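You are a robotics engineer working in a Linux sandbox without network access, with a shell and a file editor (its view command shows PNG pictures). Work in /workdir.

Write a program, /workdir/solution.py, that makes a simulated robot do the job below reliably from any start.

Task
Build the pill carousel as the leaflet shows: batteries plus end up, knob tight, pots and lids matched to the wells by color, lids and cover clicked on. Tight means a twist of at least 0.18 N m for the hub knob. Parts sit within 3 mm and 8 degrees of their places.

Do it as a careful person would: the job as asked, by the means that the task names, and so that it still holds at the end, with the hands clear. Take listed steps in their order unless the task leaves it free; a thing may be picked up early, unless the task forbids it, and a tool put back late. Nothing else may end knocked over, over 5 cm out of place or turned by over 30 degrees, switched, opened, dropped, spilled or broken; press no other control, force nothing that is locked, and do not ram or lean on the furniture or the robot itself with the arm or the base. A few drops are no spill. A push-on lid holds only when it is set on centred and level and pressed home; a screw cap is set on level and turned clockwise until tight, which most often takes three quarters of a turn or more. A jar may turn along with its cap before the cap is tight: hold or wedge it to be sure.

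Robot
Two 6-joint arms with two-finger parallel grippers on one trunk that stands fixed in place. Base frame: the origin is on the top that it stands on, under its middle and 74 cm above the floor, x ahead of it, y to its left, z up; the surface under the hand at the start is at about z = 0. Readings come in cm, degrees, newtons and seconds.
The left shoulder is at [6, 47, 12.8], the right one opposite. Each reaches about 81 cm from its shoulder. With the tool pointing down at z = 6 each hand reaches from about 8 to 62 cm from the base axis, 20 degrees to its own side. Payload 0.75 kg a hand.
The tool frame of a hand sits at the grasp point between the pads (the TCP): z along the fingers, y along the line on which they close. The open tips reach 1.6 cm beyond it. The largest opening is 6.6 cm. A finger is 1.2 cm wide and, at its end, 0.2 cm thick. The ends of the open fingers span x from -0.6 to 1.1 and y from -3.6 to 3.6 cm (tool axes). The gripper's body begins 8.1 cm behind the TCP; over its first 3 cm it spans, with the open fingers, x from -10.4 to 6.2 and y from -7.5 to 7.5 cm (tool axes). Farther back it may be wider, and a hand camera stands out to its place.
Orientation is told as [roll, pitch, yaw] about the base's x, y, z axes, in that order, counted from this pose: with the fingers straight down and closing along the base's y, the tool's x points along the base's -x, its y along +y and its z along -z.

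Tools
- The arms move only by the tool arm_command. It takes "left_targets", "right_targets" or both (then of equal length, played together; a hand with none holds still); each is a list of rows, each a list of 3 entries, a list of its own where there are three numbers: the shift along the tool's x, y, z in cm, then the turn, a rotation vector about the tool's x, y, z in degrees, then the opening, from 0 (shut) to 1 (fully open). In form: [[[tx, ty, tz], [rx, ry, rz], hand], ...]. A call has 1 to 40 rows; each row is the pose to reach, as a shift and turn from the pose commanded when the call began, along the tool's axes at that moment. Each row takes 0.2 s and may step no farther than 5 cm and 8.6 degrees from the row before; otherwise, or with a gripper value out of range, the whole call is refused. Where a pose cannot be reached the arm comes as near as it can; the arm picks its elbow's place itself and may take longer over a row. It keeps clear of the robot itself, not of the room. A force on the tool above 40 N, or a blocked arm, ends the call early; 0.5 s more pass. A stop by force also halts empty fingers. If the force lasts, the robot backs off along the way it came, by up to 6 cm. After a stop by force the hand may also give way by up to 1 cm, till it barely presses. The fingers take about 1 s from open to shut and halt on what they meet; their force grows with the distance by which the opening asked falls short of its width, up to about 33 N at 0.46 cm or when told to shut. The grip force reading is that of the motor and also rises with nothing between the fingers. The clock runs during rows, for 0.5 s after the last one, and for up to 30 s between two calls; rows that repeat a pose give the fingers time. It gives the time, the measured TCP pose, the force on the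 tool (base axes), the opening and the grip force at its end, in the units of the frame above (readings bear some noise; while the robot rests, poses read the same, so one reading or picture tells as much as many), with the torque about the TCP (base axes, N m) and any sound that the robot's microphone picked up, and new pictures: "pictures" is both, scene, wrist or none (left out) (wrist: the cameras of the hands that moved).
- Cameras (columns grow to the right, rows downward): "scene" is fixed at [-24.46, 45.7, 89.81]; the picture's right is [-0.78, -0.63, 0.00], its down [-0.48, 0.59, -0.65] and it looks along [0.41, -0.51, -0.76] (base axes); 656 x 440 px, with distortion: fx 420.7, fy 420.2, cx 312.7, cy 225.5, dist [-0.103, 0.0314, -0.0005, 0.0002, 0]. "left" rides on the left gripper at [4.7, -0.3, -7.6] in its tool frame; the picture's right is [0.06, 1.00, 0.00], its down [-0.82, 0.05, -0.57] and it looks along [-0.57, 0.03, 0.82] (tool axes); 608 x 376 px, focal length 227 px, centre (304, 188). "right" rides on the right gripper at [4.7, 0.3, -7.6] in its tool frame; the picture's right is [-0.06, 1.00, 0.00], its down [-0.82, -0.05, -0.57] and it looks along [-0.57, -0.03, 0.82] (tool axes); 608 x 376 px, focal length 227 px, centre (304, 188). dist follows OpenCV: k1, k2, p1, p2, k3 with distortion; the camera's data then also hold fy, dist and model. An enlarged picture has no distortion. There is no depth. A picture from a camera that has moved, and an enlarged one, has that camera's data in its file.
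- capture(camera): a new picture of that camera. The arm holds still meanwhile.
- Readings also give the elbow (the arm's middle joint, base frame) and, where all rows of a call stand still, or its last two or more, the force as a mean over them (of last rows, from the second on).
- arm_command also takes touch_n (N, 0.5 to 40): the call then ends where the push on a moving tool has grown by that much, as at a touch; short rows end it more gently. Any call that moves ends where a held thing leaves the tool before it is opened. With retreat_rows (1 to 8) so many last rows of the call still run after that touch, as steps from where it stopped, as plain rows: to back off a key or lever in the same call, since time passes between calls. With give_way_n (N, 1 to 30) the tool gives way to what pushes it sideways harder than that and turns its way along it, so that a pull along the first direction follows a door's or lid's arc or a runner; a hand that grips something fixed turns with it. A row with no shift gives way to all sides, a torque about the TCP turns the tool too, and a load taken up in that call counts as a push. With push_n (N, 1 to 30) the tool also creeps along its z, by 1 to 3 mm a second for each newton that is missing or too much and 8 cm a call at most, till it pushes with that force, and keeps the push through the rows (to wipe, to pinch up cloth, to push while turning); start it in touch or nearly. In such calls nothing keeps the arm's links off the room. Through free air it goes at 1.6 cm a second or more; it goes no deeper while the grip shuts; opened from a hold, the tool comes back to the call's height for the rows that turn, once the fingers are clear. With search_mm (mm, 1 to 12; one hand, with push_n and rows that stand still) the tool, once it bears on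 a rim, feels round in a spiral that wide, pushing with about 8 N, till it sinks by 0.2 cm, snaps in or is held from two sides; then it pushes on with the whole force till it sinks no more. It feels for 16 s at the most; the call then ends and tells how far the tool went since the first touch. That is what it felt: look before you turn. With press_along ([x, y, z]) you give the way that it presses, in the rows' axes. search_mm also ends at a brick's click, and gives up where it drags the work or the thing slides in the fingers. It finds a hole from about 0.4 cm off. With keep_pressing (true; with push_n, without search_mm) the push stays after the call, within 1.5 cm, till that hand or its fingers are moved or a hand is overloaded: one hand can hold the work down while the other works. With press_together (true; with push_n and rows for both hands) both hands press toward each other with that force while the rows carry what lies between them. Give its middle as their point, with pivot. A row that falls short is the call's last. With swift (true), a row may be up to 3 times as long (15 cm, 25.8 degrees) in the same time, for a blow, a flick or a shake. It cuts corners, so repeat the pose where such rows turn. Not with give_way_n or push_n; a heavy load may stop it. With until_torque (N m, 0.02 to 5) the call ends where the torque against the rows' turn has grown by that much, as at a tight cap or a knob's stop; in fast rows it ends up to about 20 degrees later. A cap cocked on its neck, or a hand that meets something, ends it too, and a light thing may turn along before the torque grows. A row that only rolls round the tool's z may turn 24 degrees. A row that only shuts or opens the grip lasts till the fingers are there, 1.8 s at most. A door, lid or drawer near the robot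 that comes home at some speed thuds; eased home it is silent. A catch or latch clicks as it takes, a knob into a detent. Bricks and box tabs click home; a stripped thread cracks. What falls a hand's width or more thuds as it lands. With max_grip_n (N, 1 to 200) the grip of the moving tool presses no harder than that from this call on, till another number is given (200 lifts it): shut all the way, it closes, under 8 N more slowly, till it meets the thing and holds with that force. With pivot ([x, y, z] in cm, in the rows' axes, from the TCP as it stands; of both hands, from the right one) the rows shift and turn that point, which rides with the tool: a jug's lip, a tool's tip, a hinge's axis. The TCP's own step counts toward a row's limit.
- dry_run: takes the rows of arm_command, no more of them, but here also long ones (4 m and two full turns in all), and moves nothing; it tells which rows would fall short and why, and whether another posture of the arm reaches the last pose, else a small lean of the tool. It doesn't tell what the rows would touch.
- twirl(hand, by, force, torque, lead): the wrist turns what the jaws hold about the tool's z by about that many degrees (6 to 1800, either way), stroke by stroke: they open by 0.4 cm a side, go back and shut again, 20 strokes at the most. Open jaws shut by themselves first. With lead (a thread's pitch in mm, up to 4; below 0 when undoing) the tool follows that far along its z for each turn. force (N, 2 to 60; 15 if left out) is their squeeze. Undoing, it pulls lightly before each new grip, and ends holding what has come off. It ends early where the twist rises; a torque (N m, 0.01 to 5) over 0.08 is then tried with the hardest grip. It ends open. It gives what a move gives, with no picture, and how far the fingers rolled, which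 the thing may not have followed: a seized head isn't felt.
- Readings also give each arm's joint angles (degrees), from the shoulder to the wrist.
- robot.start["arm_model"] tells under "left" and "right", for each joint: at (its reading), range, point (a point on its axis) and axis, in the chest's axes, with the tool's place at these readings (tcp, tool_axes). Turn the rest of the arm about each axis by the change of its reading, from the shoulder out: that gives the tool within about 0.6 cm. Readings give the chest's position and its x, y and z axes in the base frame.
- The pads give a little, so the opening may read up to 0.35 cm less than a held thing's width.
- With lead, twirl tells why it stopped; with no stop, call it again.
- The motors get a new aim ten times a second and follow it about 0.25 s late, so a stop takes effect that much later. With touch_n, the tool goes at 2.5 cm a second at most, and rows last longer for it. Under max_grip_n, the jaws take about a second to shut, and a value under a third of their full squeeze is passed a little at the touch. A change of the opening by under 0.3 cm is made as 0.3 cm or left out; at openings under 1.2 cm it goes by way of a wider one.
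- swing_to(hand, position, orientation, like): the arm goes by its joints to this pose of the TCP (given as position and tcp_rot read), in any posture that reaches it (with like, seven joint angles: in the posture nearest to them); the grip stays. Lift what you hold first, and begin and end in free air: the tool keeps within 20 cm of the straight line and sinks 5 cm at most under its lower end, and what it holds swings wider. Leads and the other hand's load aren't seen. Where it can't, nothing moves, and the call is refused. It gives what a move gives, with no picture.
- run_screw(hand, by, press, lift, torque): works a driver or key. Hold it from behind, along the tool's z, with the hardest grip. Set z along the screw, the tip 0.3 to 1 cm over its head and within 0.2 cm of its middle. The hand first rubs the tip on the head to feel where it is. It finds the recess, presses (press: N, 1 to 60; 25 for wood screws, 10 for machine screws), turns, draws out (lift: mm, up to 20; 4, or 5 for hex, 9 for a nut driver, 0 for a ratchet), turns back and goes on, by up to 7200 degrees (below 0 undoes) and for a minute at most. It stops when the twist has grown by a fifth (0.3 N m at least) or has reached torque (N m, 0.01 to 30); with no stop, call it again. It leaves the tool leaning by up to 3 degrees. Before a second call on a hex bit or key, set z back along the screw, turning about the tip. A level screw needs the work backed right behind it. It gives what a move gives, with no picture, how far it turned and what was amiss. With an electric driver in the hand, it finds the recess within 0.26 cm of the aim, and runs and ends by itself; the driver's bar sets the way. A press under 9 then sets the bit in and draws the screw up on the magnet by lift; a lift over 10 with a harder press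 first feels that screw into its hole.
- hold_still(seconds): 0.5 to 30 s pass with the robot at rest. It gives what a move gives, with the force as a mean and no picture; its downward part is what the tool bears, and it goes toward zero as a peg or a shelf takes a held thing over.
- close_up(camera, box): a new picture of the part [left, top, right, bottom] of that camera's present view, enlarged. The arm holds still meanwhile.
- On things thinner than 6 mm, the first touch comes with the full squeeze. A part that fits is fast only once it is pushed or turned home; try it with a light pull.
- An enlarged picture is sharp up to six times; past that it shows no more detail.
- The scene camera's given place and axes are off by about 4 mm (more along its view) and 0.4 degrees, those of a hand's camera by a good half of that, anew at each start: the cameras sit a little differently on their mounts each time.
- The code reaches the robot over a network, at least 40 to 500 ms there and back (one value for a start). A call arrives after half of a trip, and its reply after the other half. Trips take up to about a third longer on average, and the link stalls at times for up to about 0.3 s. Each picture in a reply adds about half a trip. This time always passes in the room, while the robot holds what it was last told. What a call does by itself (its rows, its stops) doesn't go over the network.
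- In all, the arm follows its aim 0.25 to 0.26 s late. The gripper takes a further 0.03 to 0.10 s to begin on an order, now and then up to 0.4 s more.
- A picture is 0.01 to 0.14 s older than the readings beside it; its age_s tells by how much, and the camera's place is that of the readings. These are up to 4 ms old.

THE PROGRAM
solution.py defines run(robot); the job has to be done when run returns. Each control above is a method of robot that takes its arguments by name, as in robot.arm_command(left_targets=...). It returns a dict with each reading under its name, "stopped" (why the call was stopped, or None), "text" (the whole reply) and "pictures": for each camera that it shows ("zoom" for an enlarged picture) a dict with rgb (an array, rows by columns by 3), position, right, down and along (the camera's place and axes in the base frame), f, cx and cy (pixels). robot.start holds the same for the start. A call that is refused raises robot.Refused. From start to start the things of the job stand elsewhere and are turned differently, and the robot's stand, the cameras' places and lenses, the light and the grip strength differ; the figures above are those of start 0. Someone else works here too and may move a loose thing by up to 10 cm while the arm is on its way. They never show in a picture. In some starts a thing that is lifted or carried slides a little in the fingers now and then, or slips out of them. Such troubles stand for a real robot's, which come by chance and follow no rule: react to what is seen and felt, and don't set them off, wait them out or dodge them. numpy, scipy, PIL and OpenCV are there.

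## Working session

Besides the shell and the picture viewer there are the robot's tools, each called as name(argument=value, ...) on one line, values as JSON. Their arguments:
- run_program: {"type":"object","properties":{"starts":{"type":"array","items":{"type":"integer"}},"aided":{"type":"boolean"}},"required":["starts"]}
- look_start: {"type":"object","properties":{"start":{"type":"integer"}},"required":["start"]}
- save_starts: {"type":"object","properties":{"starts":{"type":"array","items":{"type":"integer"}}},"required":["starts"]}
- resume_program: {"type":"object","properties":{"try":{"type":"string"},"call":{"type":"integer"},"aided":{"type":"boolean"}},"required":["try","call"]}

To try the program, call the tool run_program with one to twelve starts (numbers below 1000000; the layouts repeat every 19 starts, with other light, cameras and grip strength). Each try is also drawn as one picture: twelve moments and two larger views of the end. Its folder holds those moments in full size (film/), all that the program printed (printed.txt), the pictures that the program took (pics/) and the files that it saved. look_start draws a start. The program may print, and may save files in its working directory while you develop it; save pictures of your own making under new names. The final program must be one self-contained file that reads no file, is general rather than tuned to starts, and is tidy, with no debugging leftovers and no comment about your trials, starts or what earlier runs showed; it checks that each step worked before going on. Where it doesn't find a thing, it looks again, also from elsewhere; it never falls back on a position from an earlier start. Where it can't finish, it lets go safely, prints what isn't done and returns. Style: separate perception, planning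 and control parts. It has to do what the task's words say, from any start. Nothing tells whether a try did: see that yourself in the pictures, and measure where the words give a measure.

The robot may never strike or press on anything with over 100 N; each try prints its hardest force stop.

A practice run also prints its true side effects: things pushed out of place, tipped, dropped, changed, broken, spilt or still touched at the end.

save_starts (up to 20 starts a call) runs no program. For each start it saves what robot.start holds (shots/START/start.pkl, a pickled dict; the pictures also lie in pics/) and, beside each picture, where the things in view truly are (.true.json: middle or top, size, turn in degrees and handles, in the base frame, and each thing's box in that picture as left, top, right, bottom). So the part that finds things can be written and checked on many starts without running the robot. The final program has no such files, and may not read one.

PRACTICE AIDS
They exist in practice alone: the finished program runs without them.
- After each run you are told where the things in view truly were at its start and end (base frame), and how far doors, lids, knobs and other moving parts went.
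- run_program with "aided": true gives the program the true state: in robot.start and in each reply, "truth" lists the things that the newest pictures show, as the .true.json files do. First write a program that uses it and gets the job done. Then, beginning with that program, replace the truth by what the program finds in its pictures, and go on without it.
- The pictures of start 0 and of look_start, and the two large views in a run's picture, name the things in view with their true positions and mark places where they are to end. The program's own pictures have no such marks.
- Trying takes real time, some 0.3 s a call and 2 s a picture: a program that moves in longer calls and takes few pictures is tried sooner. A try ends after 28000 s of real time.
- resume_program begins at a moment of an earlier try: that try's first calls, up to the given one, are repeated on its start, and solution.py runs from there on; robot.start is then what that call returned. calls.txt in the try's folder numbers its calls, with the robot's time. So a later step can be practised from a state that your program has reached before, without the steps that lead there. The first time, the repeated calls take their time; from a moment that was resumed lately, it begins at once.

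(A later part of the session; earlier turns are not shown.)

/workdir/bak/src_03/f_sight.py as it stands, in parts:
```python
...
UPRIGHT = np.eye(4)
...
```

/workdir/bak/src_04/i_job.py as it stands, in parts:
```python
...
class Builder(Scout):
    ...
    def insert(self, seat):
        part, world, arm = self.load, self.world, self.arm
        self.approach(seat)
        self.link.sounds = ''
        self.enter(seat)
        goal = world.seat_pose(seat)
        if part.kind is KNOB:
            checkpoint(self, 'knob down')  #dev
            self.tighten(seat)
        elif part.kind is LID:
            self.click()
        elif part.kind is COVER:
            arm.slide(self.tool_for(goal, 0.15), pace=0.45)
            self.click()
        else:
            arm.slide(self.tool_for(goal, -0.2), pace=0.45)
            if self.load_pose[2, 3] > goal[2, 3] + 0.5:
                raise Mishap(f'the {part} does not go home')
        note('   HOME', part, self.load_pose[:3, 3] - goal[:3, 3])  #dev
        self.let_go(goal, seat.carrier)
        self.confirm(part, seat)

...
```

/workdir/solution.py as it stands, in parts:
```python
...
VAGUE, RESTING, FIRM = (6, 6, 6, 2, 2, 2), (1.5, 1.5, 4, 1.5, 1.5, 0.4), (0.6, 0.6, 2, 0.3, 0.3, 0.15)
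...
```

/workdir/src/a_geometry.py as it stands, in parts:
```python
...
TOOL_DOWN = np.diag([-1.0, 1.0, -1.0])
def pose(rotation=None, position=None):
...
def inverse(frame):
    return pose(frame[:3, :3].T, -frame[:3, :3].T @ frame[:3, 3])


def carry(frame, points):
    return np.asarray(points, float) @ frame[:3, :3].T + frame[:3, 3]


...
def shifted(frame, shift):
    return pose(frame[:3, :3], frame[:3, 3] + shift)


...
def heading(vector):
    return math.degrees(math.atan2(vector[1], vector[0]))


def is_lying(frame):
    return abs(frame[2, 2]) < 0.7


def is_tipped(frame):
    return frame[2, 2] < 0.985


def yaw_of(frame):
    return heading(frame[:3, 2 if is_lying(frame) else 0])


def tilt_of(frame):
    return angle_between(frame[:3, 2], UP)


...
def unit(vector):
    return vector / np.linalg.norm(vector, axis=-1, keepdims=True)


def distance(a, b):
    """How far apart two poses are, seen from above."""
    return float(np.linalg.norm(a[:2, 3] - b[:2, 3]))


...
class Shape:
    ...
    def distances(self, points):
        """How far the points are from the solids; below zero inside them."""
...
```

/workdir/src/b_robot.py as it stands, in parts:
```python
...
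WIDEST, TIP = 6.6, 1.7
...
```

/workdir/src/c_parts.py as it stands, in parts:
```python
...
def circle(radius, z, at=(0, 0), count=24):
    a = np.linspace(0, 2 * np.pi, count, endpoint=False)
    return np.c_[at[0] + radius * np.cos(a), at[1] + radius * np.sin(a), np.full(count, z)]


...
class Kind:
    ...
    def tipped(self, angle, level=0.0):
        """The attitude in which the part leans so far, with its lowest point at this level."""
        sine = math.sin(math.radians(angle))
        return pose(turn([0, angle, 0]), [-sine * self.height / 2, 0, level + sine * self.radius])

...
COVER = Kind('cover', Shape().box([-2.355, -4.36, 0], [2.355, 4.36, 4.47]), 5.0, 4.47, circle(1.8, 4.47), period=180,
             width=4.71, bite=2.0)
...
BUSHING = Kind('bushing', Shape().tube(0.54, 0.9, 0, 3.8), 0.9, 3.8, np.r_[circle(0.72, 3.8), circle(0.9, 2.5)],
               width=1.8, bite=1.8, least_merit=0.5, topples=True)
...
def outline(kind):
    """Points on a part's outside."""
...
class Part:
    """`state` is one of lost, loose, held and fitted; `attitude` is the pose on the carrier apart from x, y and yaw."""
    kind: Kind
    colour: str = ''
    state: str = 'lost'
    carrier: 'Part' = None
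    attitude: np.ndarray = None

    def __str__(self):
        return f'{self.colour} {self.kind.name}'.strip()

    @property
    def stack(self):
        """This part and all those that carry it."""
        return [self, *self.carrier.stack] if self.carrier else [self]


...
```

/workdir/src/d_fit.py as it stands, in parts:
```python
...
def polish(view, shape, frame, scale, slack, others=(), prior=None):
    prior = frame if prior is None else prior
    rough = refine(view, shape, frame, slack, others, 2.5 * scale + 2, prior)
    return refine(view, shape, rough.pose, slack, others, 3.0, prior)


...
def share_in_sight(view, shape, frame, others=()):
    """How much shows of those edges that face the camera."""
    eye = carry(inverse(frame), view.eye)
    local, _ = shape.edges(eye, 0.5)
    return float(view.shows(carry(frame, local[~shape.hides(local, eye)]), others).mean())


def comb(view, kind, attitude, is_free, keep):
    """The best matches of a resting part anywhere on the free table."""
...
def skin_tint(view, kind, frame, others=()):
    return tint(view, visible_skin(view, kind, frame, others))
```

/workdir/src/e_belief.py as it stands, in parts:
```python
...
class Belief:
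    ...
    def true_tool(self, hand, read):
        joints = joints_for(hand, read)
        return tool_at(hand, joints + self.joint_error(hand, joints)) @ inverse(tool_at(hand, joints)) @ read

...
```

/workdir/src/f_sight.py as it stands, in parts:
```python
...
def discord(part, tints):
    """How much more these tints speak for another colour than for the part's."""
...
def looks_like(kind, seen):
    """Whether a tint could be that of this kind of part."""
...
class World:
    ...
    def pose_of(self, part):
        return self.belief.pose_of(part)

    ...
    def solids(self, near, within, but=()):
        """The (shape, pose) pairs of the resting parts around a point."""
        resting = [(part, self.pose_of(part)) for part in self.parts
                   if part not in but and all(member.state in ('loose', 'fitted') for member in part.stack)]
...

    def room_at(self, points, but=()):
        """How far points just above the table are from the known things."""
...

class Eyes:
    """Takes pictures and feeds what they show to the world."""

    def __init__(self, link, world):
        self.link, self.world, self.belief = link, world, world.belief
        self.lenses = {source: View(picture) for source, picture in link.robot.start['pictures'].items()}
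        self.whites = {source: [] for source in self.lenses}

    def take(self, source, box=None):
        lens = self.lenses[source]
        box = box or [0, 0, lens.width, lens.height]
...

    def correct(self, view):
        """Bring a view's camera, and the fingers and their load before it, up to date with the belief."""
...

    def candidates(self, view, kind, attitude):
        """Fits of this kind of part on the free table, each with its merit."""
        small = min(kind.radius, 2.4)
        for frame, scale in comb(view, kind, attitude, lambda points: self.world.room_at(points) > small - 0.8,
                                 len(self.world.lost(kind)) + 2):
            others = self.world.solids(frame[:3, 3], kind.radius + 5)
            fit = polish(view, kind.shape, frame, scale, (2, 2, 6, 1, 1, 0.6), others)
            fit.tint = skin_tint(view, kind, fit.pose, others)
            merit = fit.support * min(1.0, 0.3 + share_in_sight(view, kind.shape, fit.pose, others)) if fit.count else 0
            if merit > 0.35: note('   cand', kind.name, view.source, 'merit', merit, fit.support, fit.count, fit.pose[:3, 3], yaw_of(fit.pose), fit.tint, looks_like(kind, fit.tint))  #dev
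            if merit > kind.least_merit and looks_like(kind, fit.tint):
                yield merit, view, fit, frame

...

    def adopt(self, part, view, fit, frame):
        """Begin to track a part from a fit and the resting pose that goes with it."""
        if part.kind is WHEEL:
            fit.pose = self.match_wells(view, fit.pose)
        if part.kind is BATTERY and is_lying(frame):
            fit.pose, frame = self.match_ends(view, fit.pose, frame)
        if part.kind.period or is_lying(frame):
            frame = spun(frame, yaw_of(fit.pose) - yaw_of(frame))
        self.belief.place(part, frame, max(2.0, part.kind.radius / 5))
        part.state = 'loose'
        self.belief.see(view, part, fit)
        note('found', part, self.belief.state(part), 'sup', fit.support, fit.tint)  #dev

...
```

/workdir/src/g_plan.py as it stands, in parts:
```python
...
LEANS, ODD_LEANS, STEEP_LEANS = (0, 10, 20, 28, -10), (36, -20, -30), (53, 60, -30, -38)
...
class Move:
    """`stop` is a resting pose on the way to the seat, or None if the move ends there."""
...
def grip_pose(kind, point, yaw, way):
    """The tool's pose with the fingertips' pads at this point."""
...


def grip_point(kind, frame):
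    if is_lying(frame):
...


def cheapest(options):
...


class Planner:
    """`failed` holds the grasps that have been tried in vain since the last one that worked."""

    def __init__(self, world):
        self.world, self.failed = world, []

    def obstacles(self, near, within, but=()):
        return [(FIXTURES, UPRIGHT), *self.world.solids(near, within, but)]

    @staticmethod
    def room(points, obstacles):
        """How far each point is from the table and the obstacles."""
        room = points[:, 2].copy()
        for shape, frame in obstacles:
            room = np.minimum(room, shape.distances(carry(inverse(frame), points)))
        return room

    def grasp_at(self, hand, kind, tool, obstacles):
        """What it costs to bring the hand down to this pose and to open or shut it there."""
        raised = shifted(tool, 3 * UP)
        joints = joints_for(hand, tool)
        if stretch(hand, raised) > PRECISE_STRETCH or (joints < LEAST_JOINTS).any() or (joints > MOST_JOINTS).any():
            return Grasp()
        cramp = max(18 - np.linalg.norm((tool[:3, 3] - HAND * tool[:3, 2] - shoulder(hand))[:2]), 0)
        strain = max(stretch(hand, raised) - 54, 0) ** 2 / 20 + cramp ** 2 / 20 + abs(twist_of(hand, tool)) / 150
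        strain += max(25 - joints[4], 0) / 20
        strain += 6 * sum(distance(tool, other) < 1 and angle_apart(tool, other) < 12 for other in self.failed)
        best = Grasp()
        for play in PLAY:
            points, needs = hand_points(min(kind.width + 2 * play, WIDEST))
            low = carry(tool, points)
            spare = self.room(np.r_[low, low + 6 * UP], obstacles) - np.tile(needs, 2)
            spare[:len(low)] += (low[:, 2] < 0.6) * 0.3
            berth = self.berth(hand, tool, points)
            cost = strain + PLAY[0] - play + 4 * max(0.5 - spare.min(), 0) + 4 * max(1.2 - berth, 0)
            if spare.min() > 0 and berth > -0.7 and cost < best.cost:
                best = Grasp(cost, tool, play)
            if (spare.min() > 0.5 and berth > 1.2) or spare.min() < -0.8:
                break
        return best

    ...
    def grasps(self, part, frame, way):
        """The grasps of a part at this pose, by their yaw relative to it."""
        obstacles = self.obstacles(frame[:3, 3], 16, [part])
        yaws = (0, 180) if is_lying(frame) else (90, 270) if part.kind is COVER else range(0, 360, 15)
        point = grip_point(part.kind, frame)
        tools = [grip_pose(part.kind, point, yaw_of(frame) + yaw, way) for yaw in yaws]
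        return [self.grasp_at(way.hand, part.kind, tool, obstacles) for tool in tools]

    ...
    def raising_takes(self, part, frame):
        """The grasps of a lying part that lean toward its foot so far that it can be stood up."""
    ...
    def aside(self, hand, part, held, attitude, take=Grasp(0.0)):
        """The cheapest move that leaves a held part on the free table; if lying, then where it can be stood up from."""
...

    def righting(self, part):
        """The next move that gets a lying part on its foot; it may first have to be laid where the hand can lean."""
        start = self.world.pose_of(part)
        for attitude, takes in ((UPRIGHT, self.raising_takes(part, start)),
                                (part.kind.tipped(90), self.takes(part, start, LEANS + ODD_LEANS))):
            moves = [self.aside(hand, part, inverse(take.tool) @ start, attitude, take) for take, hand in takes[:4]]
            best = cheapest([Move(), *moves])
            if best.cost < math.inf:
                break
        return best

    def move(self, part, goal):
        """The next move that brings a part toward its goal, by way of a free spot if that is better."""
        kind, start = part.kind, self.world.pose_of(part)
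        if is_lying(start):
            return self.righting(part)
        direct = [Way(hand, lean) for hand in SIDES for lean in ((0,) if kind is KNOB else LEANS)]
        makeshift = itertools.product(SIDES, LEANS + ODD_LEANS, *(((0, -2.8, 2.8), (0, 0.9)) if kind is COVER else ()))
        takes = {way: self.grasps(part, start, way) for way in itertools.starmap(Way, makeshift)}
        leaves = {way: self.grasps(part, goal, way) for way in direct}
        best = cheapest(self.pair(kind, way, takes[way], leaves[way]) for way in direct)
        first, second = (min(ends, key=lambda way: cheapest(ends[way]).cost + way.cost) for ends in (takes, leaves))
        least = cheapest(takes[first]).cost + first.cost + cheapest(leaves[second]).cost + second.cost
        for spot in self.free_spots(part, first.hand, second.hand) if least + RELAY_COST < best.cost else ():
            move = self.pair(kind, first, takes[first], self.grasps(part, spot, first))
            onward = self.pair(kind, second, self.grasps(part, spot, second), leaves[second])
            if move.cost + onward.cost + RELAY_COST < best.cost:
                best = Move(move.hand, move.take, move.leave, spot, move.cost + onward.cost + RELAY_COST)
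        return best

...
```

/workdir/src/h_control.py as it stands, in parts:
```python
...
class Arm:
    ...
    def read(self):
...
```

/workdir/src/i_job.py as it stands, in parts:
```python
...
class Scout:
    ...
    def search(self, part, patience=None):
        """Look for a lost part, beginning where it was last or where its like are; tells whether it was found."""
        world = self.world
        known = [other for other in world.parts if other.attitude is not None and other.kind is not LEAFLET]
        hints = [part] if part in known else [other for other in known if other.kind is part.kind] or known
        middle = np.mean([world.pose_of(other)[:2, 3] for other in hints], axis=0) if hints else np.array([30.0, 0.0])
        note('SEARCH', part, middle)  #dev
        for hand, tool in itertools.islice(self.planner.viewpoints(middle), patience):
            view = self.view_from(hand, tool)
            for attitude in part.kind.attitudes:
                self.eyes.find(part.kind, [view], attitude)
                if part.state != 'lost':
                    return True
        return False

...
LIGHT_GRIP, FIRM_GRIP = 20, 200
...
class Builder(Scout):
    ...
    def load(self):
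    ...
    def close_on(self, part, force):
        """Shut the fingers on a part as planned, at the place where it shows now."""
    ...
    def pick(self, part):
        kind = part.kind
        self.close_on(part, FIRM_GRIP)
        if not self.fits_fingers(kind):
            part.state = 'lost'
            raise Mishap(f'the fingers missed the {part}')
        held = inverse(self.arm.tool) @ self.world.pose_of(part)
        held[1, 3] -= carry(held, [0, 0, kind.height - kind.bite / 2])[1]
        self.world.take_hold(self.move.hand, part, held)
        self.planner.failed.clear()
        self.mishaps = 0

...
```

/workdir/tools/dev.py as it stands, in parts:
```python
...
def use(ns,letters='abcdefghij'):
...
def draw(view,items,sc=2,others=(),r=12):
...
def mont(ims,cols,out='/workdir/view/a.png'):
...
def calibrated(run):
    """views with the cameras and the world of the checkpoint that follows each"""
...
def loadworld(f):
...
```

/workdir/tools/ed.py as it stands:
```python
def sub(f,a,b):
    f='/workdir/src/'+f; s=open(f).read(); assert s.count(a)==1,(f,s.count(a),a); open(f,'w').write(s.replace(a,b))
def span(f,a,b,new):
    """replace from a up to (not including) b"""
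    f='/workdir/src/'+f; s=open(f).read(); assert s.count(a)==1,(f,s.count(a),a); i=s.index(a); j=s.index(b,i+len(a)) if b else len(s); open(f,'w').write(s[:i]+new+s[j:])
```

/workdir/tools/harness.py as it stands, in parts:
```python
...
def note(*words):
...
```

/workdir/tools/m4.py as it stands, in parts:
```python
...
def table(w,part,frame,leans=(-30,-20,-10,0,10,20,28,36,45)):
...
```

```bash
cd /workdir/tools && cat > /tmp/e.py <<'EOF'
from ed import *
sub('f_sight.py','''

class Eyes:''','''
    def bears(self, kind, frame):
        """Whether a part at this pose would touch a known one without sinking into it or into the table."""
        points = carry(frame, np.r_[outline(kind), circle(kind.radius, kind.height / 2)])
        gaps = [shape.distances(carry(inverse(other), points)).min()
                for shape, other in self.solids(frame[:3, 3], kind.radius + kind.height)]
        return -0.5 < min(gaps, default=math.inf) < 0.6 and points[:, 2].min() > -0.5


class Eyes:''')
span('f_sight.py','    def candidates(self','    def adopt(','''    def rate(self, view, kind, frame, scale, slack):
        """A fit that is begun from a rough match, and its merit."""
        others = self.world.solids(frame[:3, 3], kind.radius + 5)
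        fit = polish(view, kind.shape, frame, scale, slack, others)
        fit.tint = skin_tint(view, kind, fit.pose, others)
        merit = fit.support * min(1.0, 0.3 + share_in_sight(view, kind.shape, fit.pose, others)) if fit.count else 0
        if merit > 0.35: note('   cand', kind.name, view.source, 'merit', merit, fit.support, fit.count, fit.pose[:3, 3], yaw_of(fit.pose), 'tilt', tilt_of(fit.pose), fit.tint, looks_like(kind, fit.tint), slack is ADRIFT and self.world.bears(kind, fit.pose))  #dev
        return merit * looks_like(kind, fit.tint), fit

    def on_table(self, view, kind, attitudes=(UPRIGHT,)):
        """Candidates for a kind of part on the free table: merit, view, fit and resting pose."""
        world, small = self.world, min(kind.radius, 2.4)
        for attitude in attitudes:
            for frame, scale in comb(view, kind, attitude, lambda points: world.room_at(points) > small - 0.8,
                                     len(world.lost(kind)) + 2):
                merit, fit = self.rate(view, kind, frame, scale, (2, 2, 6, 1, 1, 0.6))
                yield merit, view, fit, frame

    def anywhere(self, view, kind):
        """Candidates for a kind of part that has fallen, be it on the table or on other parts."""
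        yield from self.on_table(view, kind, kind.attitudes)
        for perch in kind.perches:
            for frame, scale in comb(view, kind, perch, lambda points: self.world.room_at(points) < kind.radius, 5):
                merit, fit = self.rate(view, kind, frame, scale, ADRIFT)
                if self.world.bears(kind, fit.pose):
                    yield merit - 0.06, view, fit, fit.pose

    def find(self, kind, views, finder=None):
        """Give the lost parts of a kind the places of the best candidates in these views."""
        lost, found, chosen, apart = self.world.lost(kind), [], [], 1.6 * max(kind.radius, 2)
        for view in views:
            if sum(merit > kind.least_merit + 0.15 for merit, *_ in chosen) < len(lost):
                found += [one for one in (finder or self.on_table)(self.correct(view), kind) if one[0] > kind.least_merit]
                found.sort(key=lambda one: -one[0])
                chosen = [one for k, one in enumerate(found)
                          if all(distance(one[3], better[3]) > apart for better in found[:k])]
        costs = np.zeros((len(chosen), len(lost)))
        for row, (merit, _, _, frame) in enumerate(chosen):
            tints = [fit.tint for _, _, fit, other in found if distance(frame, other) < apart]
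            costs[row] = [discord(part, tints) - 2 * merit for part in lost]
        for row, column in zip(*linear_sum_assignment(np.minimum(costs, 0))):
            if costs[row, column] < 0:
                self.adopt(lost[column], *chosen[row][1:])

''')
EOF
PYTHONPATH=.:$PYTHONPATH python /tmp/e.py
cat > a1.py <<'EOF'
from dev import *
use(globals())
G['note']=lambda *a: print(*[f'{w:.2f}' if isinstance(w,float) else w for w in a])
V=calibrated('046_start304'); v=V[-1]; w=v.world
eyes=Eyes.__new__(Eyes); eyes.world,eyes.belief,eyes.whites=w,w.belief,{h:[] for h in ('left','right','scene')}
w.bushing.state='lost'
t=time.time()
eyes.find(BUSHING,[v],eyes.anywhere); print(time.time()-t)
print(w.pose_of(w.bushing), carry(w.pose_of(w.bushing),[0,0,1.9]))
mont([draw(v,[(BUSHING.shape,w.pose_of(w.bushing))])],1)
EOF
python a1.py
```

```text
   cand bushing left merit 0.50 0.69 25 [14.1  -0.33  1.21] -162.51 tilt 89.82 [36.    0.9   0.31] True False
   cand bushing left merit 0.44 0.44 46 [13.17 -0.93  0.36] 138.61 tilt 27.11 [37.85  0.88  0.29] True False
   cand bushing left merit 0.45 0.45 50 [12.69 -1.07  0.4 ] 109.29 tilt 21.18 [37.27  0.88  0.29] True True
   cand bushing left merit 0.40 0.40 41 [14.22 -0.45  0.95] 74.46 tilt 20.24 [39.    0.86  0.27] True False
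   cand bushing left merit 0.40 0.40 55 [13.84  2.03  1.39] 56.34 tilt 37.35 [74.29  0.14  0.58] False False
   cand bushing left merit 0.48 0.48 85 [13.85  6.61  2.18] -77.15 tilt 47.10 [76.36  0.15  0.58] False False
   cand bushing left merit 0.49 0.49 48 [13.73 -0.29  1.57] 142.05 tilt 30.34 [37.27  0.88  0.29] True False
   cand bushing left merit 0.39 0.39 83 [14.04  3.75  4.5 ] 53.12 tilt 24.65 [77.14  0.14  0.58] False False
   cand bushing left merit 0.44 0.44 93 [14.3   6.62  4.33] -68.81 tilt 22.51 [77.73  0.15  0.59] False False
   cand bushing left merit 0.40 0.40 65 [14.43  0.59  3.49] 155.09 tilt 31.88 [36.36  0.87  0.3 ] True False
   cand bushing left merit 0.51 0.51 46 [14.1  -0.37  1.22] -172.47 tilt 67.40 [33.68  0.73  0.31] True False
   cand bushing left merit 0.74 0.74 94 [14.17  7.16  3.66] -85.75 tilt 72.48 [76.5   0.14  0.57] False False
   cand bushing left merit 0.48 0.48 61 [11.03 -0.99  1.9 ] 26.04 tilt 62.68 [38.1   0.87  0.28] True True
   cand bushing left merit 0.43 0.43 79 [14.07  2.82  2.7 ] 85.58 tilt 63.07 [76.36  0.15  0.59] False True
   cand bushing left merit 0.75 0.75 94 [14.17  7.16  3.66] -85.63 tilt 71.98 [76.92  0.14  0.56] False False
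   cand bushing left merit 0.61 0.61 83 [14.17  3.46  3.31] 88.55 tilt 76.57 [77.14  0.14  0.59] False True
   cand bushing left merit 0.51 0.51 63 [11.39 -0.46  3.09] 23.39 tilt 69.24 [39.    0.85  0.28] True False
   cand bushing left merit 0.54 0.67 22 [22.61 -7.93  3.03] -94.22 tilt 55.74 None False False
   cand bushing left merit 0.74 0.74 94 [14.18  7.16  3.68] -85.61 tilt 72.05 [73.64  0.15  0.58] False False
   cand bushing left merit 0.61 0.61 83 [14.18  3.46  3.37] 88.60 tilt 76.76 [76.36  0.15  0.59] False True
   cand bushing left merit 0.51 0.51 63 [11.86  0.16  4.28] 26.89 tilt 60.03 [38.36  0.85  0.28] True False
   cand bushing left merit 0.60 0.64 43 [14.62  0.25  2.49] -164.65 tilt 87.06 [36.34  0.9   0.31] True False
   cand bushing left merit 0.77 0.77 87 [14.37  3.56  4.33] 92.38 tilt 96.88 [76.36  0.15  0.59] False False
   cand bushing left merit 0.73 0.73 78 [14.21  7.33  3.87] -87.65 tilt 83.17 [77.14  0.14  0.58] False False
   cand bushing left merit 0.64 0.64 47 [14.65  0.31  2.64] -164.51 tilt 88.03 [36.34  0.9   0.31] True True
   cand bushing left merit 0.77 0.77 88 [14.38  3.57  4.38] 92.45 tilt 97.28 [76.74  0.14  0.59] False False
   cand bushing left merit 0.39 0.39 94 [14.6   8.06  6.79] -90.68 tilt 104.24 [79.09  0.15  0.59] False False
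   cand bushing left merit 0.76 0.88 31 [25.19 -8.87  5.53] -179.01 tilt 98.42 [12.    0.11  0.34] False False
found bushing [  14.65    0.31 -164.51] sup 0.64 [36.34  0.9   0.31]
20.795610427856445
[[-0.03  0.27 -0.96 14.65]
 [-0.01 -0.96 -0.27  0.31]
 [-1.   -0.    0.03  2.64]
 [ 0.    0.    0.    1.  ]] [12.82 -0.2   2.71]
```

```bash
cd /workdir/tools && cat > /tmp/e.py <<'EOF'
from ed import *
span('f_sight.py','''    def bears(self''','''

class Eyes:''','''    def settled(self, kind, frame, eye):
        """A pose moved a little along the line of sight, till the part just rests on something; None if it can't."""
        steps = np.linspace(-1.2, 1.2, 25)
        shifts, solids = np.outer(steps, unit(frame[:3, 3] - eye)), self.solids(frame[:3, 3], kind.radius + kind.height)
        points = carry(frame, np.r_[outline(kind), kind.skin, circle(kind.radius / 2, 0)])
        gaps = np.abs([room_about(points + shift, solids).min() for shift in shifts])
        best = np.argmin(gaps + 0.15 * np.abs(steps))
        return shifted(frame, shifts[best]) if gaps[best] < 0.3 else None
''')
span('f_sight.py','''        for perch in kind.perches:''','''    def find(''','''        for perch in kind.perches:
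            for frame, scale in comb(view, kind, perch, lambda points: self.world.room_at(points) < kind.radius, 12):
                if looks_like(kind, skin_tint(view, kind, frame, self.world.solids(frame[:3, 3], kind.radius + 5))):
                    frame = self.world.settled(kind, polish(view, kind.shape, frame, scale, ADRIFT).pose, view.eye)
                    if frame is not None:
                        merit, fit = self.rate(view, kind, frame, 1, RESTING)
                        yield merit - 0.06, view, fit, frame

''')
sub('f_sight.py',", slack is ADRIFT and self.world.bears(kind, fit.pose))",", slack is RESTING)")
span('g_plan.py','''    @staticmethod
    def room(points''','''    def grasp_at''','')
s=open('/workdir/src/g_plan.py').read().replace('self.room(','room_about('); open('/workdir/src/g_plan.py','w').write(s)
open('/workdir/src/a_geometry.py','a').write('''

def room_about(points, solids):
    """How far each point is from the table and from these (shape, pose) pairs."""
    room = points[:, 2].copy()
    for shape, frame in solids:
        room = np.minimum(room, shape.distances(carry(inverse(frame), points)))
    return room
''')
sub('g_plan.py','''        yaws = (0, 180) if is_lying(frame) else (90, 270) if part.kind is COVER else range(0, 360, 15)
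        point = grip_point(part.kind, frame)
        tools = [grip_pose(part.kind, point, yaw_of(frame) + yaw, way) for yaw in yaws]
''','''        if part.kind is COVER:
            yaws = yaw_of(frame) + np.array([90, 270])
        elif is_tipped(frame):
            yaws = heading(frame[:3, 2]) + np.array([0, 180])
        else:
            yaws = yaw_of(frame) + np.arange(0, 360, 15)
        tools = [grip_pose(part.kind, grip_point(part.kind, frame), yaw, way) for yaw in yaws]
''')
span('g_plan.py','''    def righting(''','''    def move(''','''    def righting(self, part):
        """The next move that gets a tipped part on its foot; a lying one may first go to where the hand can lean."""
        start = self.world.pose_of(part)
        plain = self.takes(part, start, LEANS + ODD_LEANS)
        for attitude, takes in ((UPRIGHT, self.raising_takes(part, start) if is_lying(start) else plain),
                                (part.kind.tipped(90), plain)):
            moves = [self.aside(hand, part, inverse(take.tool) @ start, attitude, take) for take, hand in takes[:4]]
            best = cheapest([Move(), *moves])
            if best.cost < math.inf:
                break
        return best

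''')
sub('g_plan.py','''        if is_lying(start):
            return self.righting(part)''','''        if is_tipped(start):
            return self.righting(part)''')
sub('i_job.py','''            for attitude in part.kind.attitudes:
                self.eyes.find(part.kind, [view], attitude)
                if part.state != 'lost':
                    return True
''','''            self.eyes.find(part.kind, [view], part.handled)
            if part.state != 'lost':
                return True
''')
EOF
PYTHONPATH=.:$PYTHONPATH python /tmp/e.py; grep -n "def on_table" -A48 ../src/f_sight.py | cut -c1-140
```

```text
189:    def on_table(self, view, kind, attitudes=(UPRIGHT,)):
190-        """Candidates for a kind of part on the free table: merit, view, fit and resting pose."""
191-        world, small = self.world, min(kind.radius, 2.4)
192-        for attitude in attitudes:
193-            for frame, scale in comb(view, kind, attitude, lambda points: world.room_at(points) > small - 0.8,
194-                                     len(world.lost(kind)) + 2):
195-                merit, fit = self.rate(view, kind, frame, scale, (2, 2, 6, 1, 1, 0.6))
196-                yield merit, view, fit, frame
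197-
198-    def anywhere(self, view, kind):
199-        """Candidates for a kind of part that has fallen, be it on the table or on other parts."""
200-        yield from self.on_table(view, kind, kind.attitudes)
201-        for perch in kind.perches:
202-            for frame, scale in comb(view, kind, perch, lambda points: self.world.room_at(points) < kind.radius, 12):
203-                if looks_like(kind, skin_tint(view, kind, frame, self.world.solids(frame[:3, 3], kind.radius + 5))):
204-                    frame = self.world.settled(kind, polish(view, kind.shape, frame, scale, ADRIFT).pose, view.eye)
205-                    if frame is not None:
206-                        merit, fit = self.rate(view, kind, frame, 1, RESTING)
207-                        yield merit - 0.06, view, fit, frame
208-
209-    def find(self, kind, views, finder=None):
210-        """Give the lost parts of a kind the places of the best candidates in these views."""
211-        lost, found, chosen, apart = self.world.lost(kind), [], [], 1.6 * max(kind.radius, 2)
212-        for view in views:
213-            if sum(merit > kind.least_merit + 0.15 for merit, *_ in chosen) < len(lost):
214-                found += [one for one in (finder or self.on_table)(self.correct(view), kind) if one[0] > kind.least_merit]
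215-                found.sort(key=lambda one: -one[0])
216-                chosen = [one for k, one in enumerate(found)
217-                          if all(distance(one[3], better[3]) > apart for better in found[:k])]
218-        costs = np.zeros((len(chosen), len(lost)))
219-        for row, (merit, _, _, frame) in enumerate(chosen):
220-            tints = [fit.tint for _, _, fit, other in found if distance(frame, other) < apart]
221-            costs[row] = [discord(part, tints) - 2 * merit for part in lost]
222-        for row, column in zip(*linear_sum_assignment(np.minimum(costs, 0))):
223-            if costs[row, column] < 0:
224-                self.adopt(lost[column], *chosen[row][1:])
225-
226-    def adopt(self, part, view, fit, frame):
227-        """Begin to track a part from a fit and the resting pose that goes with it."""
228-        if part.kind is WHEEL:
229-            fit.pose = self.match_wells(view, fit.pose)
230-        if part.kind is BATTERY and is_lying(frame):
231-            fit.pose, frame = self.match_ends(view, fit.pose, frame)
232-        if part.kind.period or is_lying(frame):
233-            frame = spun(frame, yaw_of(fit.pose) - yaw_of(frame))
234-        self.belief.place(part, frame, max(2.0, part.kind.radius / 5))
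235-        part.state = 'loose'
236-        self.belief.see(view, part, fit)
237-        note('found', part, self.belief.state(part), 'sup', fit.support, fit.tint)  #dev
```

```bash
cd /workdir/tools && cat > /tmp/e.py <<'EOF'
from ed import *
span('f_sight.py','''    def on_table(''','''        costs = np.zeros((len(chosen)''','''    def on_table(self, view, kind, attitudes):
        """Candidates for a kind of part on the free table: merit, view, fit and resting pose."""
        world, small = self.world, min(kind.radius, 2.4)
        for attitude in attitudes:
            for frame, scale in comb(view, kind, attitude, lambda points: world.room_at(points) > small - 0.8,
                                     len(world.lost(kind)) + 2):
                merit, fit = self.rate(view, kind, frame, scale, (2, 2, 6, 1, 1, 0.6))
                yield merit, view, fit, frame

    def perched(self, view, kind, perches):
        """The same for a part that has fallen on or against others."""
        world = self.world
        for perch in perches:
            for frame, scale in comb(view, kind, perch, lambda points: world.room_at(points) < kind.radius, 12):
                if looks_like(kind, skin_tint(view, kind, frame, world.solids(frame[:3, 3], kind.radius + 5))):
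                    frame = world.settled(kind, polish(view, kind.shape, frame, scale, ADRIFT).pose, view.eye)
                    if frame is not None:
                        merit, fit = self.rate(view, kind, frame, 1, RESTING)
                        yield merit - 0.06, view, fit, frame

    def find(self, kind, views, attitudes=(UPRIGHT,), perches=()):
        """Give the lost parts of a kind the places of the best candidates in these views."""
        lost, found, chosen, apart = self.world.lost(kind), [], [], 1.6 * max(kind.radius, 2)
        for view in map(self.correct, views):
            if sum(merit > kind.least_merit + 0.15 for merit, *_ in chosen) < len(lost):
                found += [*self.on_table(view, kind, attitudes), *self.perched(view, kind, perches)]
                found = sorted((one for one in found if one[0] > kind.least_merit), key=lambda one: -one[0])
                chosen = [one for k, one in enumerate(found)
                          if all(distance(one[3], better[3]) > apart for better in found[:k])]
''')
sub('i_job.py','''            self.eyes.find(part.kind, [view], part.handled)
''','''            self.eyes.find(part.kind, [view], part.kind.attitudes, part.kind.perches if part.handled else ())
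''')
sub('c_parts.py','''    attitude: np.ndarray = None

    def __str__''','''    attitude: np.ndarray = None
    handled: bool = False

    def __str__''')
sub('i_job.py','''        self.close_on(part, FIRM_GRIP)
''','''        self.close_on(part, FIRM_GRIP)
        part.handled = True
''')
EOF
PYTHONPATH=.:$PYTHONPATH python /tmp/e.py; sed -i 's/eyes.find(BUSHING,\[v\],eyes.anywhere)/eyes.find(BUSHING,[v],BUSHING.attitudes,BUSHING.perches)/' a1.py; python a1.py
```

```text
   cand bushing left merit 0.50 0.69 25 [14.1  -0.33  1.21] -162.51 tilt 89.82 [36.    0.9   0.31] True False
   cand bushing left merit 0.48 0.48 56 [12.02 -1.29  0.23] 109.07 tilt 18.78 [37.5   0.86  0.29] True True
   cand bushing left merit 0.39 0.39 57 [14.37  0.1   2.36] 139.71 tilt 39.77 [37.1   0.87  0.29] True True
   cand bushing left merit 0.41 0.41 60 [14.23  0.17  2.65] 155.93 tilt 32.30 [37.85  0.88  0.29] True True
   cand bushing left merit 0.49 0.49 62 [11.05 -0.97  1.96] 25.98 tilt 62.83 [38.1   0.87  0.28] True True
   cand bushing left merit 0.47 0.47 61 [11.05 -0.9   2.13] 23.20 tilt 69.25 [38.36  0.86  0.28] True True
   cand bushing left merit 0.42 0.42 88 [14.11  5.41  3.29] -82.93 tilt 67.71 [33.87  0.44  0.28] False True
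   cand bushing left merit 0.62 0.62 47 [14.7   0.39  2.84] -164.45 tilt 88.41 [35.49  0.9   0.31] True True
found bushing [  14.77    0.51 -164.61] sup 0.62 [35.49  0.9   0.31]
14.968041896820068
[[-0.03  0.27 -0.96 14.77]
 [-0.01 -0.96 -0.27  0.51]
 [-1.   -0.    0.03  3.1 ]
 [ 0.    0.    0.    1.  ]] [12.94  0.    3.16]
```

```bash
cd /workdir/tools && cat >> a1.py <<'EOF'
im=draw(v,[(BUSHING.shape,w.pose_of(w.bushing))],sc=6)[140*6:230*6,110*6:240*6]
mont([im],1)
EOF
python a1.py >/dev/null; python build.py dev 046_start304:161; grep -n "" ../runs/046_start304/calls.txt | sed -n '190,200p' | cut -c1-150; head -5 ../runs/046_start304/calls.txt | cut -c1-200
```

```text
2390 lines
1 2.0 s arm_command
2 2.8 s swing_to
3 4.9 s arm_command
4 5.6 s swing_to
5 5.7 s close_up
```

View /workdir/view/a.png

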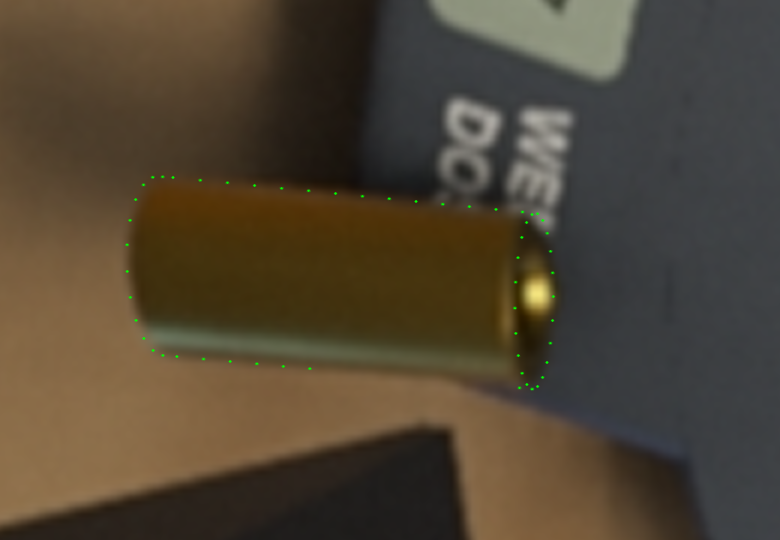

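resume_program(try="046_start304", call=161)

```text
start 304: the program ran to its end; ended at 1526 s after 550 calls; force stops 0; side effects: none; picture: runs/047_start304/film.png
truly, at the start (base frame, cm): carousel base middle [24.3, 0.3, 3.5], turned -89.0 degrees; battery middle [7.4, 32.0, 2.5], turned -8.0 degrees; battery middle [18.6, 44.8, 2.5], turned 54.0 degrees; pill pot middle [4.7, -12.6, 1.7], turned -177.0 degrees; pill pot middle [24.3, -51.5, 1.7], turned 61.0 degrees; pill pot middle [25.1, -35.3, 1.7], turned -51.0 degrees; pill pot middle [16.4, -35.0, 1.7], turned 18.0 degrees; pill pot middle [26.8, -29.0, 1.7], turned -95.0 degrees; pill pot middle [9.3, -21.4, 1.7], turned -71.0 degrees; pill pot middle [19.8, -17.4, 1.7], turned -73.0 degrees; brass bushing middle [6.8, -3.4, 1.9], turned 101.0 degrees; day wheel middle [32.5, 27.1, 1.8], turned -80.0 degrees; pill pot lid middle [35.2, -50.2, 0.6], turned -17.0 degrees; pill pot lid middle [47.2, -27.7, 0.6], turned -124.0 degrees; pill pot lid middle [30.8, -18.9, 0.6], turned -98.0 degrees; pill pot lid middle [33.9, -35.7, 0.6], turned -82.0 degrees
truly, at the end (base frame, cm): carousel base middle [24.2, 0.5, 3.5], turned -88.0 degrees; pill pot middle [19.3, 3.3, 4.5], turned 144.0 degrees; pill pot middle [21.4, 8.4, 4.5], turned -116.0 degrees; pill pot middle [26.7, 10.1, 4.5], turned 34.0 degrees; pill pot middle [31.2, 6.9, 4.5], turned -174.0 degrees; pill pot middle [31.7, 1.2, 4.5], turned -77.0 degrees; pill pot middle [27.5, -2.5, 4.5], turned -24.0 degrees; pill pot middle [22.0, -1.6, 4.5], turned -54.0 degrees; day wheel middle [25.7, 3.7, 4.2], turned -87.0 degrees; pill pot lid middle [19.3, 3.3, 5.9], turned 76.0 degrees; pill pot lid middle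 [21.4, 8.4, 5.9], turned -107.0 degrees; pill pot lid middle [26.7, 10.1, 5.9], turned -34.0 degrees; pill pot lid middle [31.2, 6.9, 5.9], turned -5.0 degrees; pill pot lid middle [31.7, 1.2, 5.9], turned 19.0 degrees; pill pot lid middle [27.5, -2.5, 5.9], turned 178.0 degrees; pill pot lid middle [22.0, -1.6, 5.9], turned 44.0 degrees
Setback with the bushing: stopped in row 8 (right hand): the held thing left the tool; the commanded pose is now the measured one.
Setback with the bushing: stopped in row 11 (left hand): the held thing left the tool; the commanded pose is now the measured one.
Setback with the bushing: the fingers missed the bushing.
Setback with the bushing: stopped in row 9 (left hand): the held thing left the tool; the commanded pose is now the measured one.
The carousel is built.
```

```bash
cd /workdir && sed -n '1,/CHECKPOINT .* wheel/p' runs/047_start304/notes.txt | cut -c1-220 | grep -v "slide off\|travel\|dip\|line up\|audit\|verify\|cand" | head -60
```

```text
[0 p0 0s] CHECKPOINT 161 bushing
[0 p0 1s] MOVE bushing right cost 3.25 lean 28.00 twist 31.92 7.56 play 0.90 0.90 stop None
[3 p1 12s]    observe bushing right sup 0.79 114 miss [-0.35  0.52 -0.36] [-0.24 -0.74 -0.  ] sur 1.84 now [ 6.95 -3.13  1.24] tint [36.54  0.88  0.41]
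[8 p1 21s]    gripped bushing gap 1.67 30.90 off [ 0.12  0.12 -0.08]
[8 p1 22s]    tight route -0.70
[9 p1 29s] STOPPED stopped in row 8 (right hand): the held thing left the tool; the commanded pose is now the measured one
[9 p1 29s] MISHAP stopped in row 8 (right hand): the held thing left the tool; the commanded pose is now the measured one 
[12 p1 34s] SEARCH bushing [21.02  1.88]
[21 p4 150s] found bushing [   8.94   11.63 -156.8 ] sup 0.74 [34.28  0.79  0.4 ]
[21 p4 151s] MOVE bushing left cost 3.55 lean 20.00 twist -68.44 0.00 play 0.90 0.90 stop [ 8.81 18.39]
[23 p5 165s]    observe bushing left sup 0.71 116 miss [-0.01  0.08 -0.2 ] [ 0.35 -0.82  0.17] sur 1.38 now [   9.01   11.75 -156.68] tint [33.65  0.77  0.45]
[27 p5 171s]    gripped bushing gap 1.65 31.40 off [ 0.02  0.16 -0.04]
[28 p5 175s] STOPPED stopped in row 11 (left hand): the held thing left the tool; the commanded pose is now the measured one
[28 p5 175s] MISHAP stopped in row 11 (left hand): the held thing left the tool; the commanded pose is now the measured one 
[31 p5 179s] SEARCH bushing [ 8.92 17.98]
[35 p6 194s] found bushing [   9.23   16.11 -114.17] sup 0.66 [37.28  0.82  0.49]
[35 p6 195s] MOVE bushing left cost 3.19 lean 10.00 twist -28.14 0.00 play 0.90 0.90 stop [ 8.81 18.39]
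[37 p7 207s]    observe bushing left sup 0.70 103 miss [-0.05 -0.01 -0.17] [ 0.31 -0.14 -0.04] sur 0.82 now [   9.2    16.15 -114.24] tint [38.5   0.8   0.48]
[41 p7 214s]    gripped bushing gap 0.00 24.40 off [ 0.04 -0.09 -0.04]
[41 p7 214s] MISHAP the fingers missed the bushing 
[43 p7 217s] SEARCH bushing [ 9.2  16.15]
[48 p9 256s] found bushing [  2.89  22.18 -30.52] sup 0.77 [41.38  0.75  0.4 ]
[48 p9 257s] MOVE bushing left cost 0.80 lean 52.00 twist 60.11 -46.89 play 0.90 0.90 stop [ 6.  22.5]
[51 p10 274s]    observe bushing left sup 0.67 100 miss [ 0.09 -0.04 -0.22] [0.16 0.26 0.  ] sur 0.86 now [  2.99  22.12 -30.47] tint [41.36  0.74  0.43]
[55 p10 281s]    gripped bushing gap 1.65 31.00 off [ 0.06 -0.14  0.03]
[56 p10 285s] STOPPED stopped in row 9 (left hand): the held thing left the tool; the commanded pose is now the measured one
[56 p10 285s] MISHAP stopped in row 9 (left hand): the held thing left the tool; the commanded pose is now the measured one 
[59 p10 288s] SEARCH bushing [ 5.55 24.01]
[67 p13 328s] found bushing [  6.13  19.77 126.4 ] sup 0.50 [38.15  0.69  0.42]
[67 p13 328s] MOVE bushing left cost 0.72 lean -37.00 twist 40.44 14.43 play 0.90 0.90 stop [ 6.  19.5]
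[69 p14 338s]    observe bushing left sup 0.81 69 miss [ 0.43  0.38 -0.11] [ 0.63  0.46 -0.3 ] sur 1.40 now [  6.5   20.14 126.09] tint [39.96  0.7   0.57]
[73 p14 342s]    gripped bushing gap 1.67 30.50 off [-0.07 -0.05 -0.03]
[75 p15 351s]    in hand bushing sup 0.66 269 firm pos [-1.11  0.03  3.31] moved [-0.05  0.03  0.15] [-0.13 -0.12 -0.12] tint [41.97  0.74  0.37]
[79 p15 359s] MOVE bushing left cost 0.05 lean -0.00 twist -0.62 6.35 play 0.90 0.90 stop None
[82 p16 364s]    observe bushing left sup 0.66 97 miss [-0.04  0.01 -0.25] [ 0.13 -0.26 -0.  ] sur 0.77 now [  5.95  19.53 104.36] tint [38.69  0.76  0.38]
[86 p16 369s]    gripped bushing gap 1.70 30.80 off [ 0.06 -0.1  -0.05]
[88 p17 377s]    in hand bushing sup 0.62 158 firm pos [0.19 0.02 3.8 ] moved [-0.11  0.03  0.15] [-0.02  0.87 -0.01] tint [42.69  0.78  0.22]
[88 p17 377s]    observe base left sup 0.50 56 miss [-0.05 -0.04  0.07] [-0.03 -0.06  0.  ] sur 0.28 now [ 25.86   3.48 -89.02] tint [216.41   0.16   0.31]
[88 p17 377s]    observe cover left sup 0.00 0 miss [0. 0. 0.] [0. 0. 0.] sur inf now [  13.73    0.04 -180.05] tint None
[90 p18 379s]    in hand bushing sup 0.61 155 firm pos [0.19 0.02 3.8 ] moved [-0.11  0.03  0.15] [-0.07  0.79 -0.  ] tint [42.52  0.76  0.26]
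[90 p18 380s]    observe base left sup 0.53 56 miss [ 0.01 -0.02  0.1 ] [-0.04 -0.12  0.  ] sur 0.44 now [ 25.86   3.45 -89.02] tint [218.4    0.16   0.35]
[90 p18 380s]    observe cover left sup 0.00 0 miss [0. 0. 0.] [0. 0. 0.] sur inf now [  13.73    0.04 -180.05] tint None
[92 p18 386s]    ENTRY bushing 0.55 -0.52 [25.89  3.46  6.48] F [1.3, -0.3, -1.6] stretch 50.88 
[93 p18 391s]    HOME bushing [ 0.03 -0.02 -0.03]
[97 p19 398s]    observe base left sup 0.00 0 miss [-0.46 -0.23 -0.03] [ 0.18 -0.11  0.01] sur inf now [ 25.86   3.45 -89.02] tint [216.19   0.16   0.29]
[97 p19 398s]    observe cover left sup 0.00 0 miss [0. 0. 0.] [0. 0. 0.] sur inf now [  13.73    0.04 -180.05] tint None
[97 p19 398s]    seated bushing sup 0.64 140 True [-0.06  0.07 -0.04] 0.14
[97 p19 398s]    FITTED bushing [-0.03 -0.01  0.  ] -134.87
[97 p19 398s] CHECKPOINT 258 wheel
```

```bash
cd /workdir/tools && cat > a2.py <<'EOF'
from dev import *
use(globals())
L=pickle.load(open('/workdir/runs/047_start304/log.pkl','rb'))
w=loadworld('/workdir/runs/047_start304/ck_258.pkl')
for i in (8,9,26,27,28,40,41,54,55,56,72,73,74):
    n,a,r=L[i]; h='left' if 'left_targets' in a else 'right'
    rd=pose(Rotation.from_euler('xyz', r[h+'_tcp_rot'], degrees=True).as_matrix() @ TOOL_DOWN, r[h+'_position'])
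    t=w.belief.true_tool(h,rd)
    print(i,n,len(a.get(h+'_targets',[])),'tips',carry(t,[[-0.4,0,TIP],[0.9,0,TIP]]).round(2).tolist(),'gap',r[h+'_finger_gap'],r[h+'_finger_force'],r[h+'_contact_force'],re.findall('heard:.*',r['text']))
    if i in (9,28,56):
        prev=L[i-1][2]; rd=pose(Rotation.from_euler('xyz', prev[h+'_tcp_rot'], degrees=True).as_matrix() @ TOOL_DOWN, prev[h+'_position'])
        print('   rows',np.array([carry(rd,x[0]) for x in a[h+'_targets']]).round(1).tolist())
EOF
python a2.py; cat > /tmp/m.py <<'EOF'
from dev import *
fs=sorted(glob.glob('/workdir/runs/047_start304/pics/*zoom.png'))
print(len(fs),[os.path.basename(f)[:3] for f in fs[:70]])
EOF
PYTHONPATH=. python /tmp/m.py
```

```text
8 arm_command 1 tips [[6.73, -2.4, 2.01], [7.3, -3.39, 1.4]] gap 1.67 30.9 [0.7, 3.0, 0.0] []
9 arm_command 14 tips [[21.11, 2.73, 8.38], [21.05, 1.58, 7.77]] gap 0.0 23.6 [0.4, 5.6, 1.7] []
   rows [[8.1, -2.8, 4.1], [9.1, -2.4, 4.6], [10.6, -1.8, 5.3], [12.9, -1.1, 5.3], [15.7, -0.1, 6.7], [18.4, 1.0, 8.0], [21.2, 2.0, 9.3], [23.2, 2.8, 10.3], [24.6, 3.3, 10.9], [25.4, 3.6, 11.3], [25.8, 3.7, 11.5], [25.8, 3.7, 11.5], [25.8, 3.7, 11.5], [25.5, 3.7, 12.0]]
26 arm_command 7 tips [[6.34, 10.64, 1.03], [7.47, 11.12, 0.59]] gap 3.59 0.0 [1.3, -1.3, -2.6] []
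27 arm_command 1 tips [[6.26, 10.68, 1.05], [7.38, 11.15, 0.61]] gap 1.65 31.4 [-0.8, -0.3, 0.1] []
28 arm_command 17 tips [[8.76, 15.01, 2.91], [8.84, 16.23, 2.47]] gap 0.0 24.7 [-1.9, 4.9, 0.5] []
   rows [[7.2, 11.4, 3.1], [7.3, 11.7, 3.2], [7.4, 12.0, 3.2], [7.4, 12.5, 3.3], [7.6, 13.1, 3.5], [7.8, 13.7, 3.6], [8.0, 14.2, 3.8], [8.2, 14.8, 3.9], [8.5, 15.4, 4.1], [8.7, 16.0, 4.2], [8.8, 16.5, 4.3], [8.9, 16.7, 4.4], [9.0, 16.9, 4.4], [9.0, 17.1, 4.4], [9.0, 17.1, 4.4], [9.0, 17.1, 4.4], [9.1, 16.8, 4.4]]
40 arm_command 7 tips [[8.07, 13.24, 1.0], [8.6, 14.4, 0.77]] gap 3.59 0.1 [1.1, -2.8, -2.6] []
41 arm_command 1 tips [[8.03, 13.3, 1.01], [8.55, 14.46, 0.78]] gap 0.0 24.4 [1.1, -0.5, -1.1] []
54 arm_command 8 tips [[5.25, 20.7, 0.51], [4.36, 21.22, 1.31]] gap 3.59 0.1 [0.4, -0.3, -0.7] []
55 arm_command 1 tips [[5.27, 20.64, 0.47], [4.38, 21.16, 1.26]] gap 1.65 31.0 [1.7, -3.3, -0.6] []
56 arm_command 28 tips [[6.26, 21.44, 3.07], [5.92, 22.66, 3.36]] gap 0.0 24.4 [-0.5, 0.9, -0.2] []
   rows [[5.8, 19.6, 3.1], [5.8, 19.7, 3.2], [5.7, 20.1, 3.3], [5.6, 20.6, 3.5], [5.7, 20.9, 3.9], [5.7, 21.1, 4.2], [5.7, 21.4, 4.6], [5.8, 21.6, 4.9], [5.9, 21.8, 5.2], [5.9, 22.1, 5.6], [6.0, 22.3, 5.9], [6.1, 22.5, 6.3], [6.2, 22.6, 6.6], [6.3, 22.8, 7.0], [6.4, 22.9, 7.4], [6.4, 23.0, 7.9], [6.5, 23.1, 8.3], [6.5, 23.2, 8.7], [6.5, 23.2, 7.8], [6.6, 23.0, 7.3], [6.8, 22.9, 6.7], [7.0, 22.8, 6.3], [7.1, 22.8, 6.1], [7.2, 22.8, 5.9], [7.2, 22.8, 5.9], [7.2, 22.8, 5.9], [7.2, 22.8, 5.9], [7.3, 22.6, 6.0]]
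72 arm_command 7 tips [[5.49, 21.35, 1.24], [5.02, 21.98, 0.2]] gap 3.59 0.0 [-1.0, -1.8, -2.5] []
73 arm_command 1 tips [[5.51, 21.35, 1.26], [5.04, 21.98, 0.23]] gap 1.67 30.5 [-2.0, -2.6, -1.0] []
74 arm_command 21 tips [[6.2, 18.79, 3.66], [5.94, 19.8, 4.44]] gap 1.67 31.1 [0.7, -5.5, -1.7] []Traceback (most recent call last):
  File "/tmp/m.py", line 1, in <module>
    from dev import *
  File "/workdir/tools/dev.py", line 2, in <module>
    import numpy as np, cv2
ModuleNotFoundError: No module named 'cv2'
```

```bash
cd /workdir/tools && cat > a3.py <<'EOF'
import glob,re,collections
n=0
for d in sorted(glob.glob('/workdir/runs/0[2-4]*')):
    try: L=open(d+'/notes.txt').read().split('\n')
    except: continue
    if int(d.split('/')[-1][:3])<27: continue
    n+=1; mv=''; out=[]
    for i,l in enumerate(L):
        if ' MOVE ' in l: mv=' '.join(l.split()[4:7])
        if 'tight route' in l and float(l.split()[-1])<-0.3: out.append((l.split()[0][1:],l.split()[-1],'HELD' if 'gripped' in L[i-1] else '',mv))
    if out: print(d.split('/')[-1],'L',int(re.search(r'start(\d+)',d).group(1))%19,out)
print(n)
EOF
python a3.py | cut -c1-260
```

```text
027_start82 L 6 [('150', '-0.50', 'HELD', 'cover right cost')]
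027_start83 L 7 [('112', '-0.36', 'HELD', 'cover right cost')]
027_start88 L 12 [('512', '-0.47', 'HELD', 'orange lid right')]
027_start92 L 16 [('81', '-0.35', 'HELD', 'battery left cost')]
027_start94 L 18 [('279', '-0.87', 'HELD', 'red pot left')]
028_start111 L 16 [('82', '-0.35', 'HELD', 'battery left cost')]
028_start112 L 17 [('106', '-0.60', 'HELD', 'battery right cost')]
028_start95 L 0 [('169', '-0.48', 'HELD', 'bushing right cost')]
029_start19 L 0 [('214', '-0.50', 'HELD', 'bushing right cost'), ('219', '-0.43', '', 'bushing right cost'), ('223', '-1.00', '', 'bushing right cost'), ('229', '-0.53', 'HELD', 'bushing right cost')]
029_start21 L 2 [('505', '-0.40', 'HELD', 'blue pot left'), ('743', '-0.34', '', 'blue lid left'), ('749', '-0.57', 'HELD', 'blue lid left')]
032_start113 L 18 [('312', '-0.87', 'HELD', 'red pot left')]
033_start19 L 0 [('111', '-0.60', 'HELD', 'battery left cost'), ('284', '-0.36', '', 'bushing right cost'), ('290', '-0.80', 'HELD', 'bushing right cost')]
034_start111 L 16 [('181', '-2.75', '', 'bushing left cost'), ('188', '-2.07', 'HELD', 'bushing left cost')]
034_start19 L 0 [('205', '-0.97', '', 'bushing right cost'), ('449', '-0.52', 'HELD', 'red pot left')]
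046_start159 L 7 [('132', '-0.48', 'HELD', 'cover right cost')]
046_start207 L 17 [('97', '-0.66', 'HELD', 'battery right cost')]
046_start304 L 0 [('169', '-0.70', 'HELD', 'bushing right cost')]
047_start304 L 0 [('8', '-0.70', 'HELD', 'bushing right cost')]
63
```

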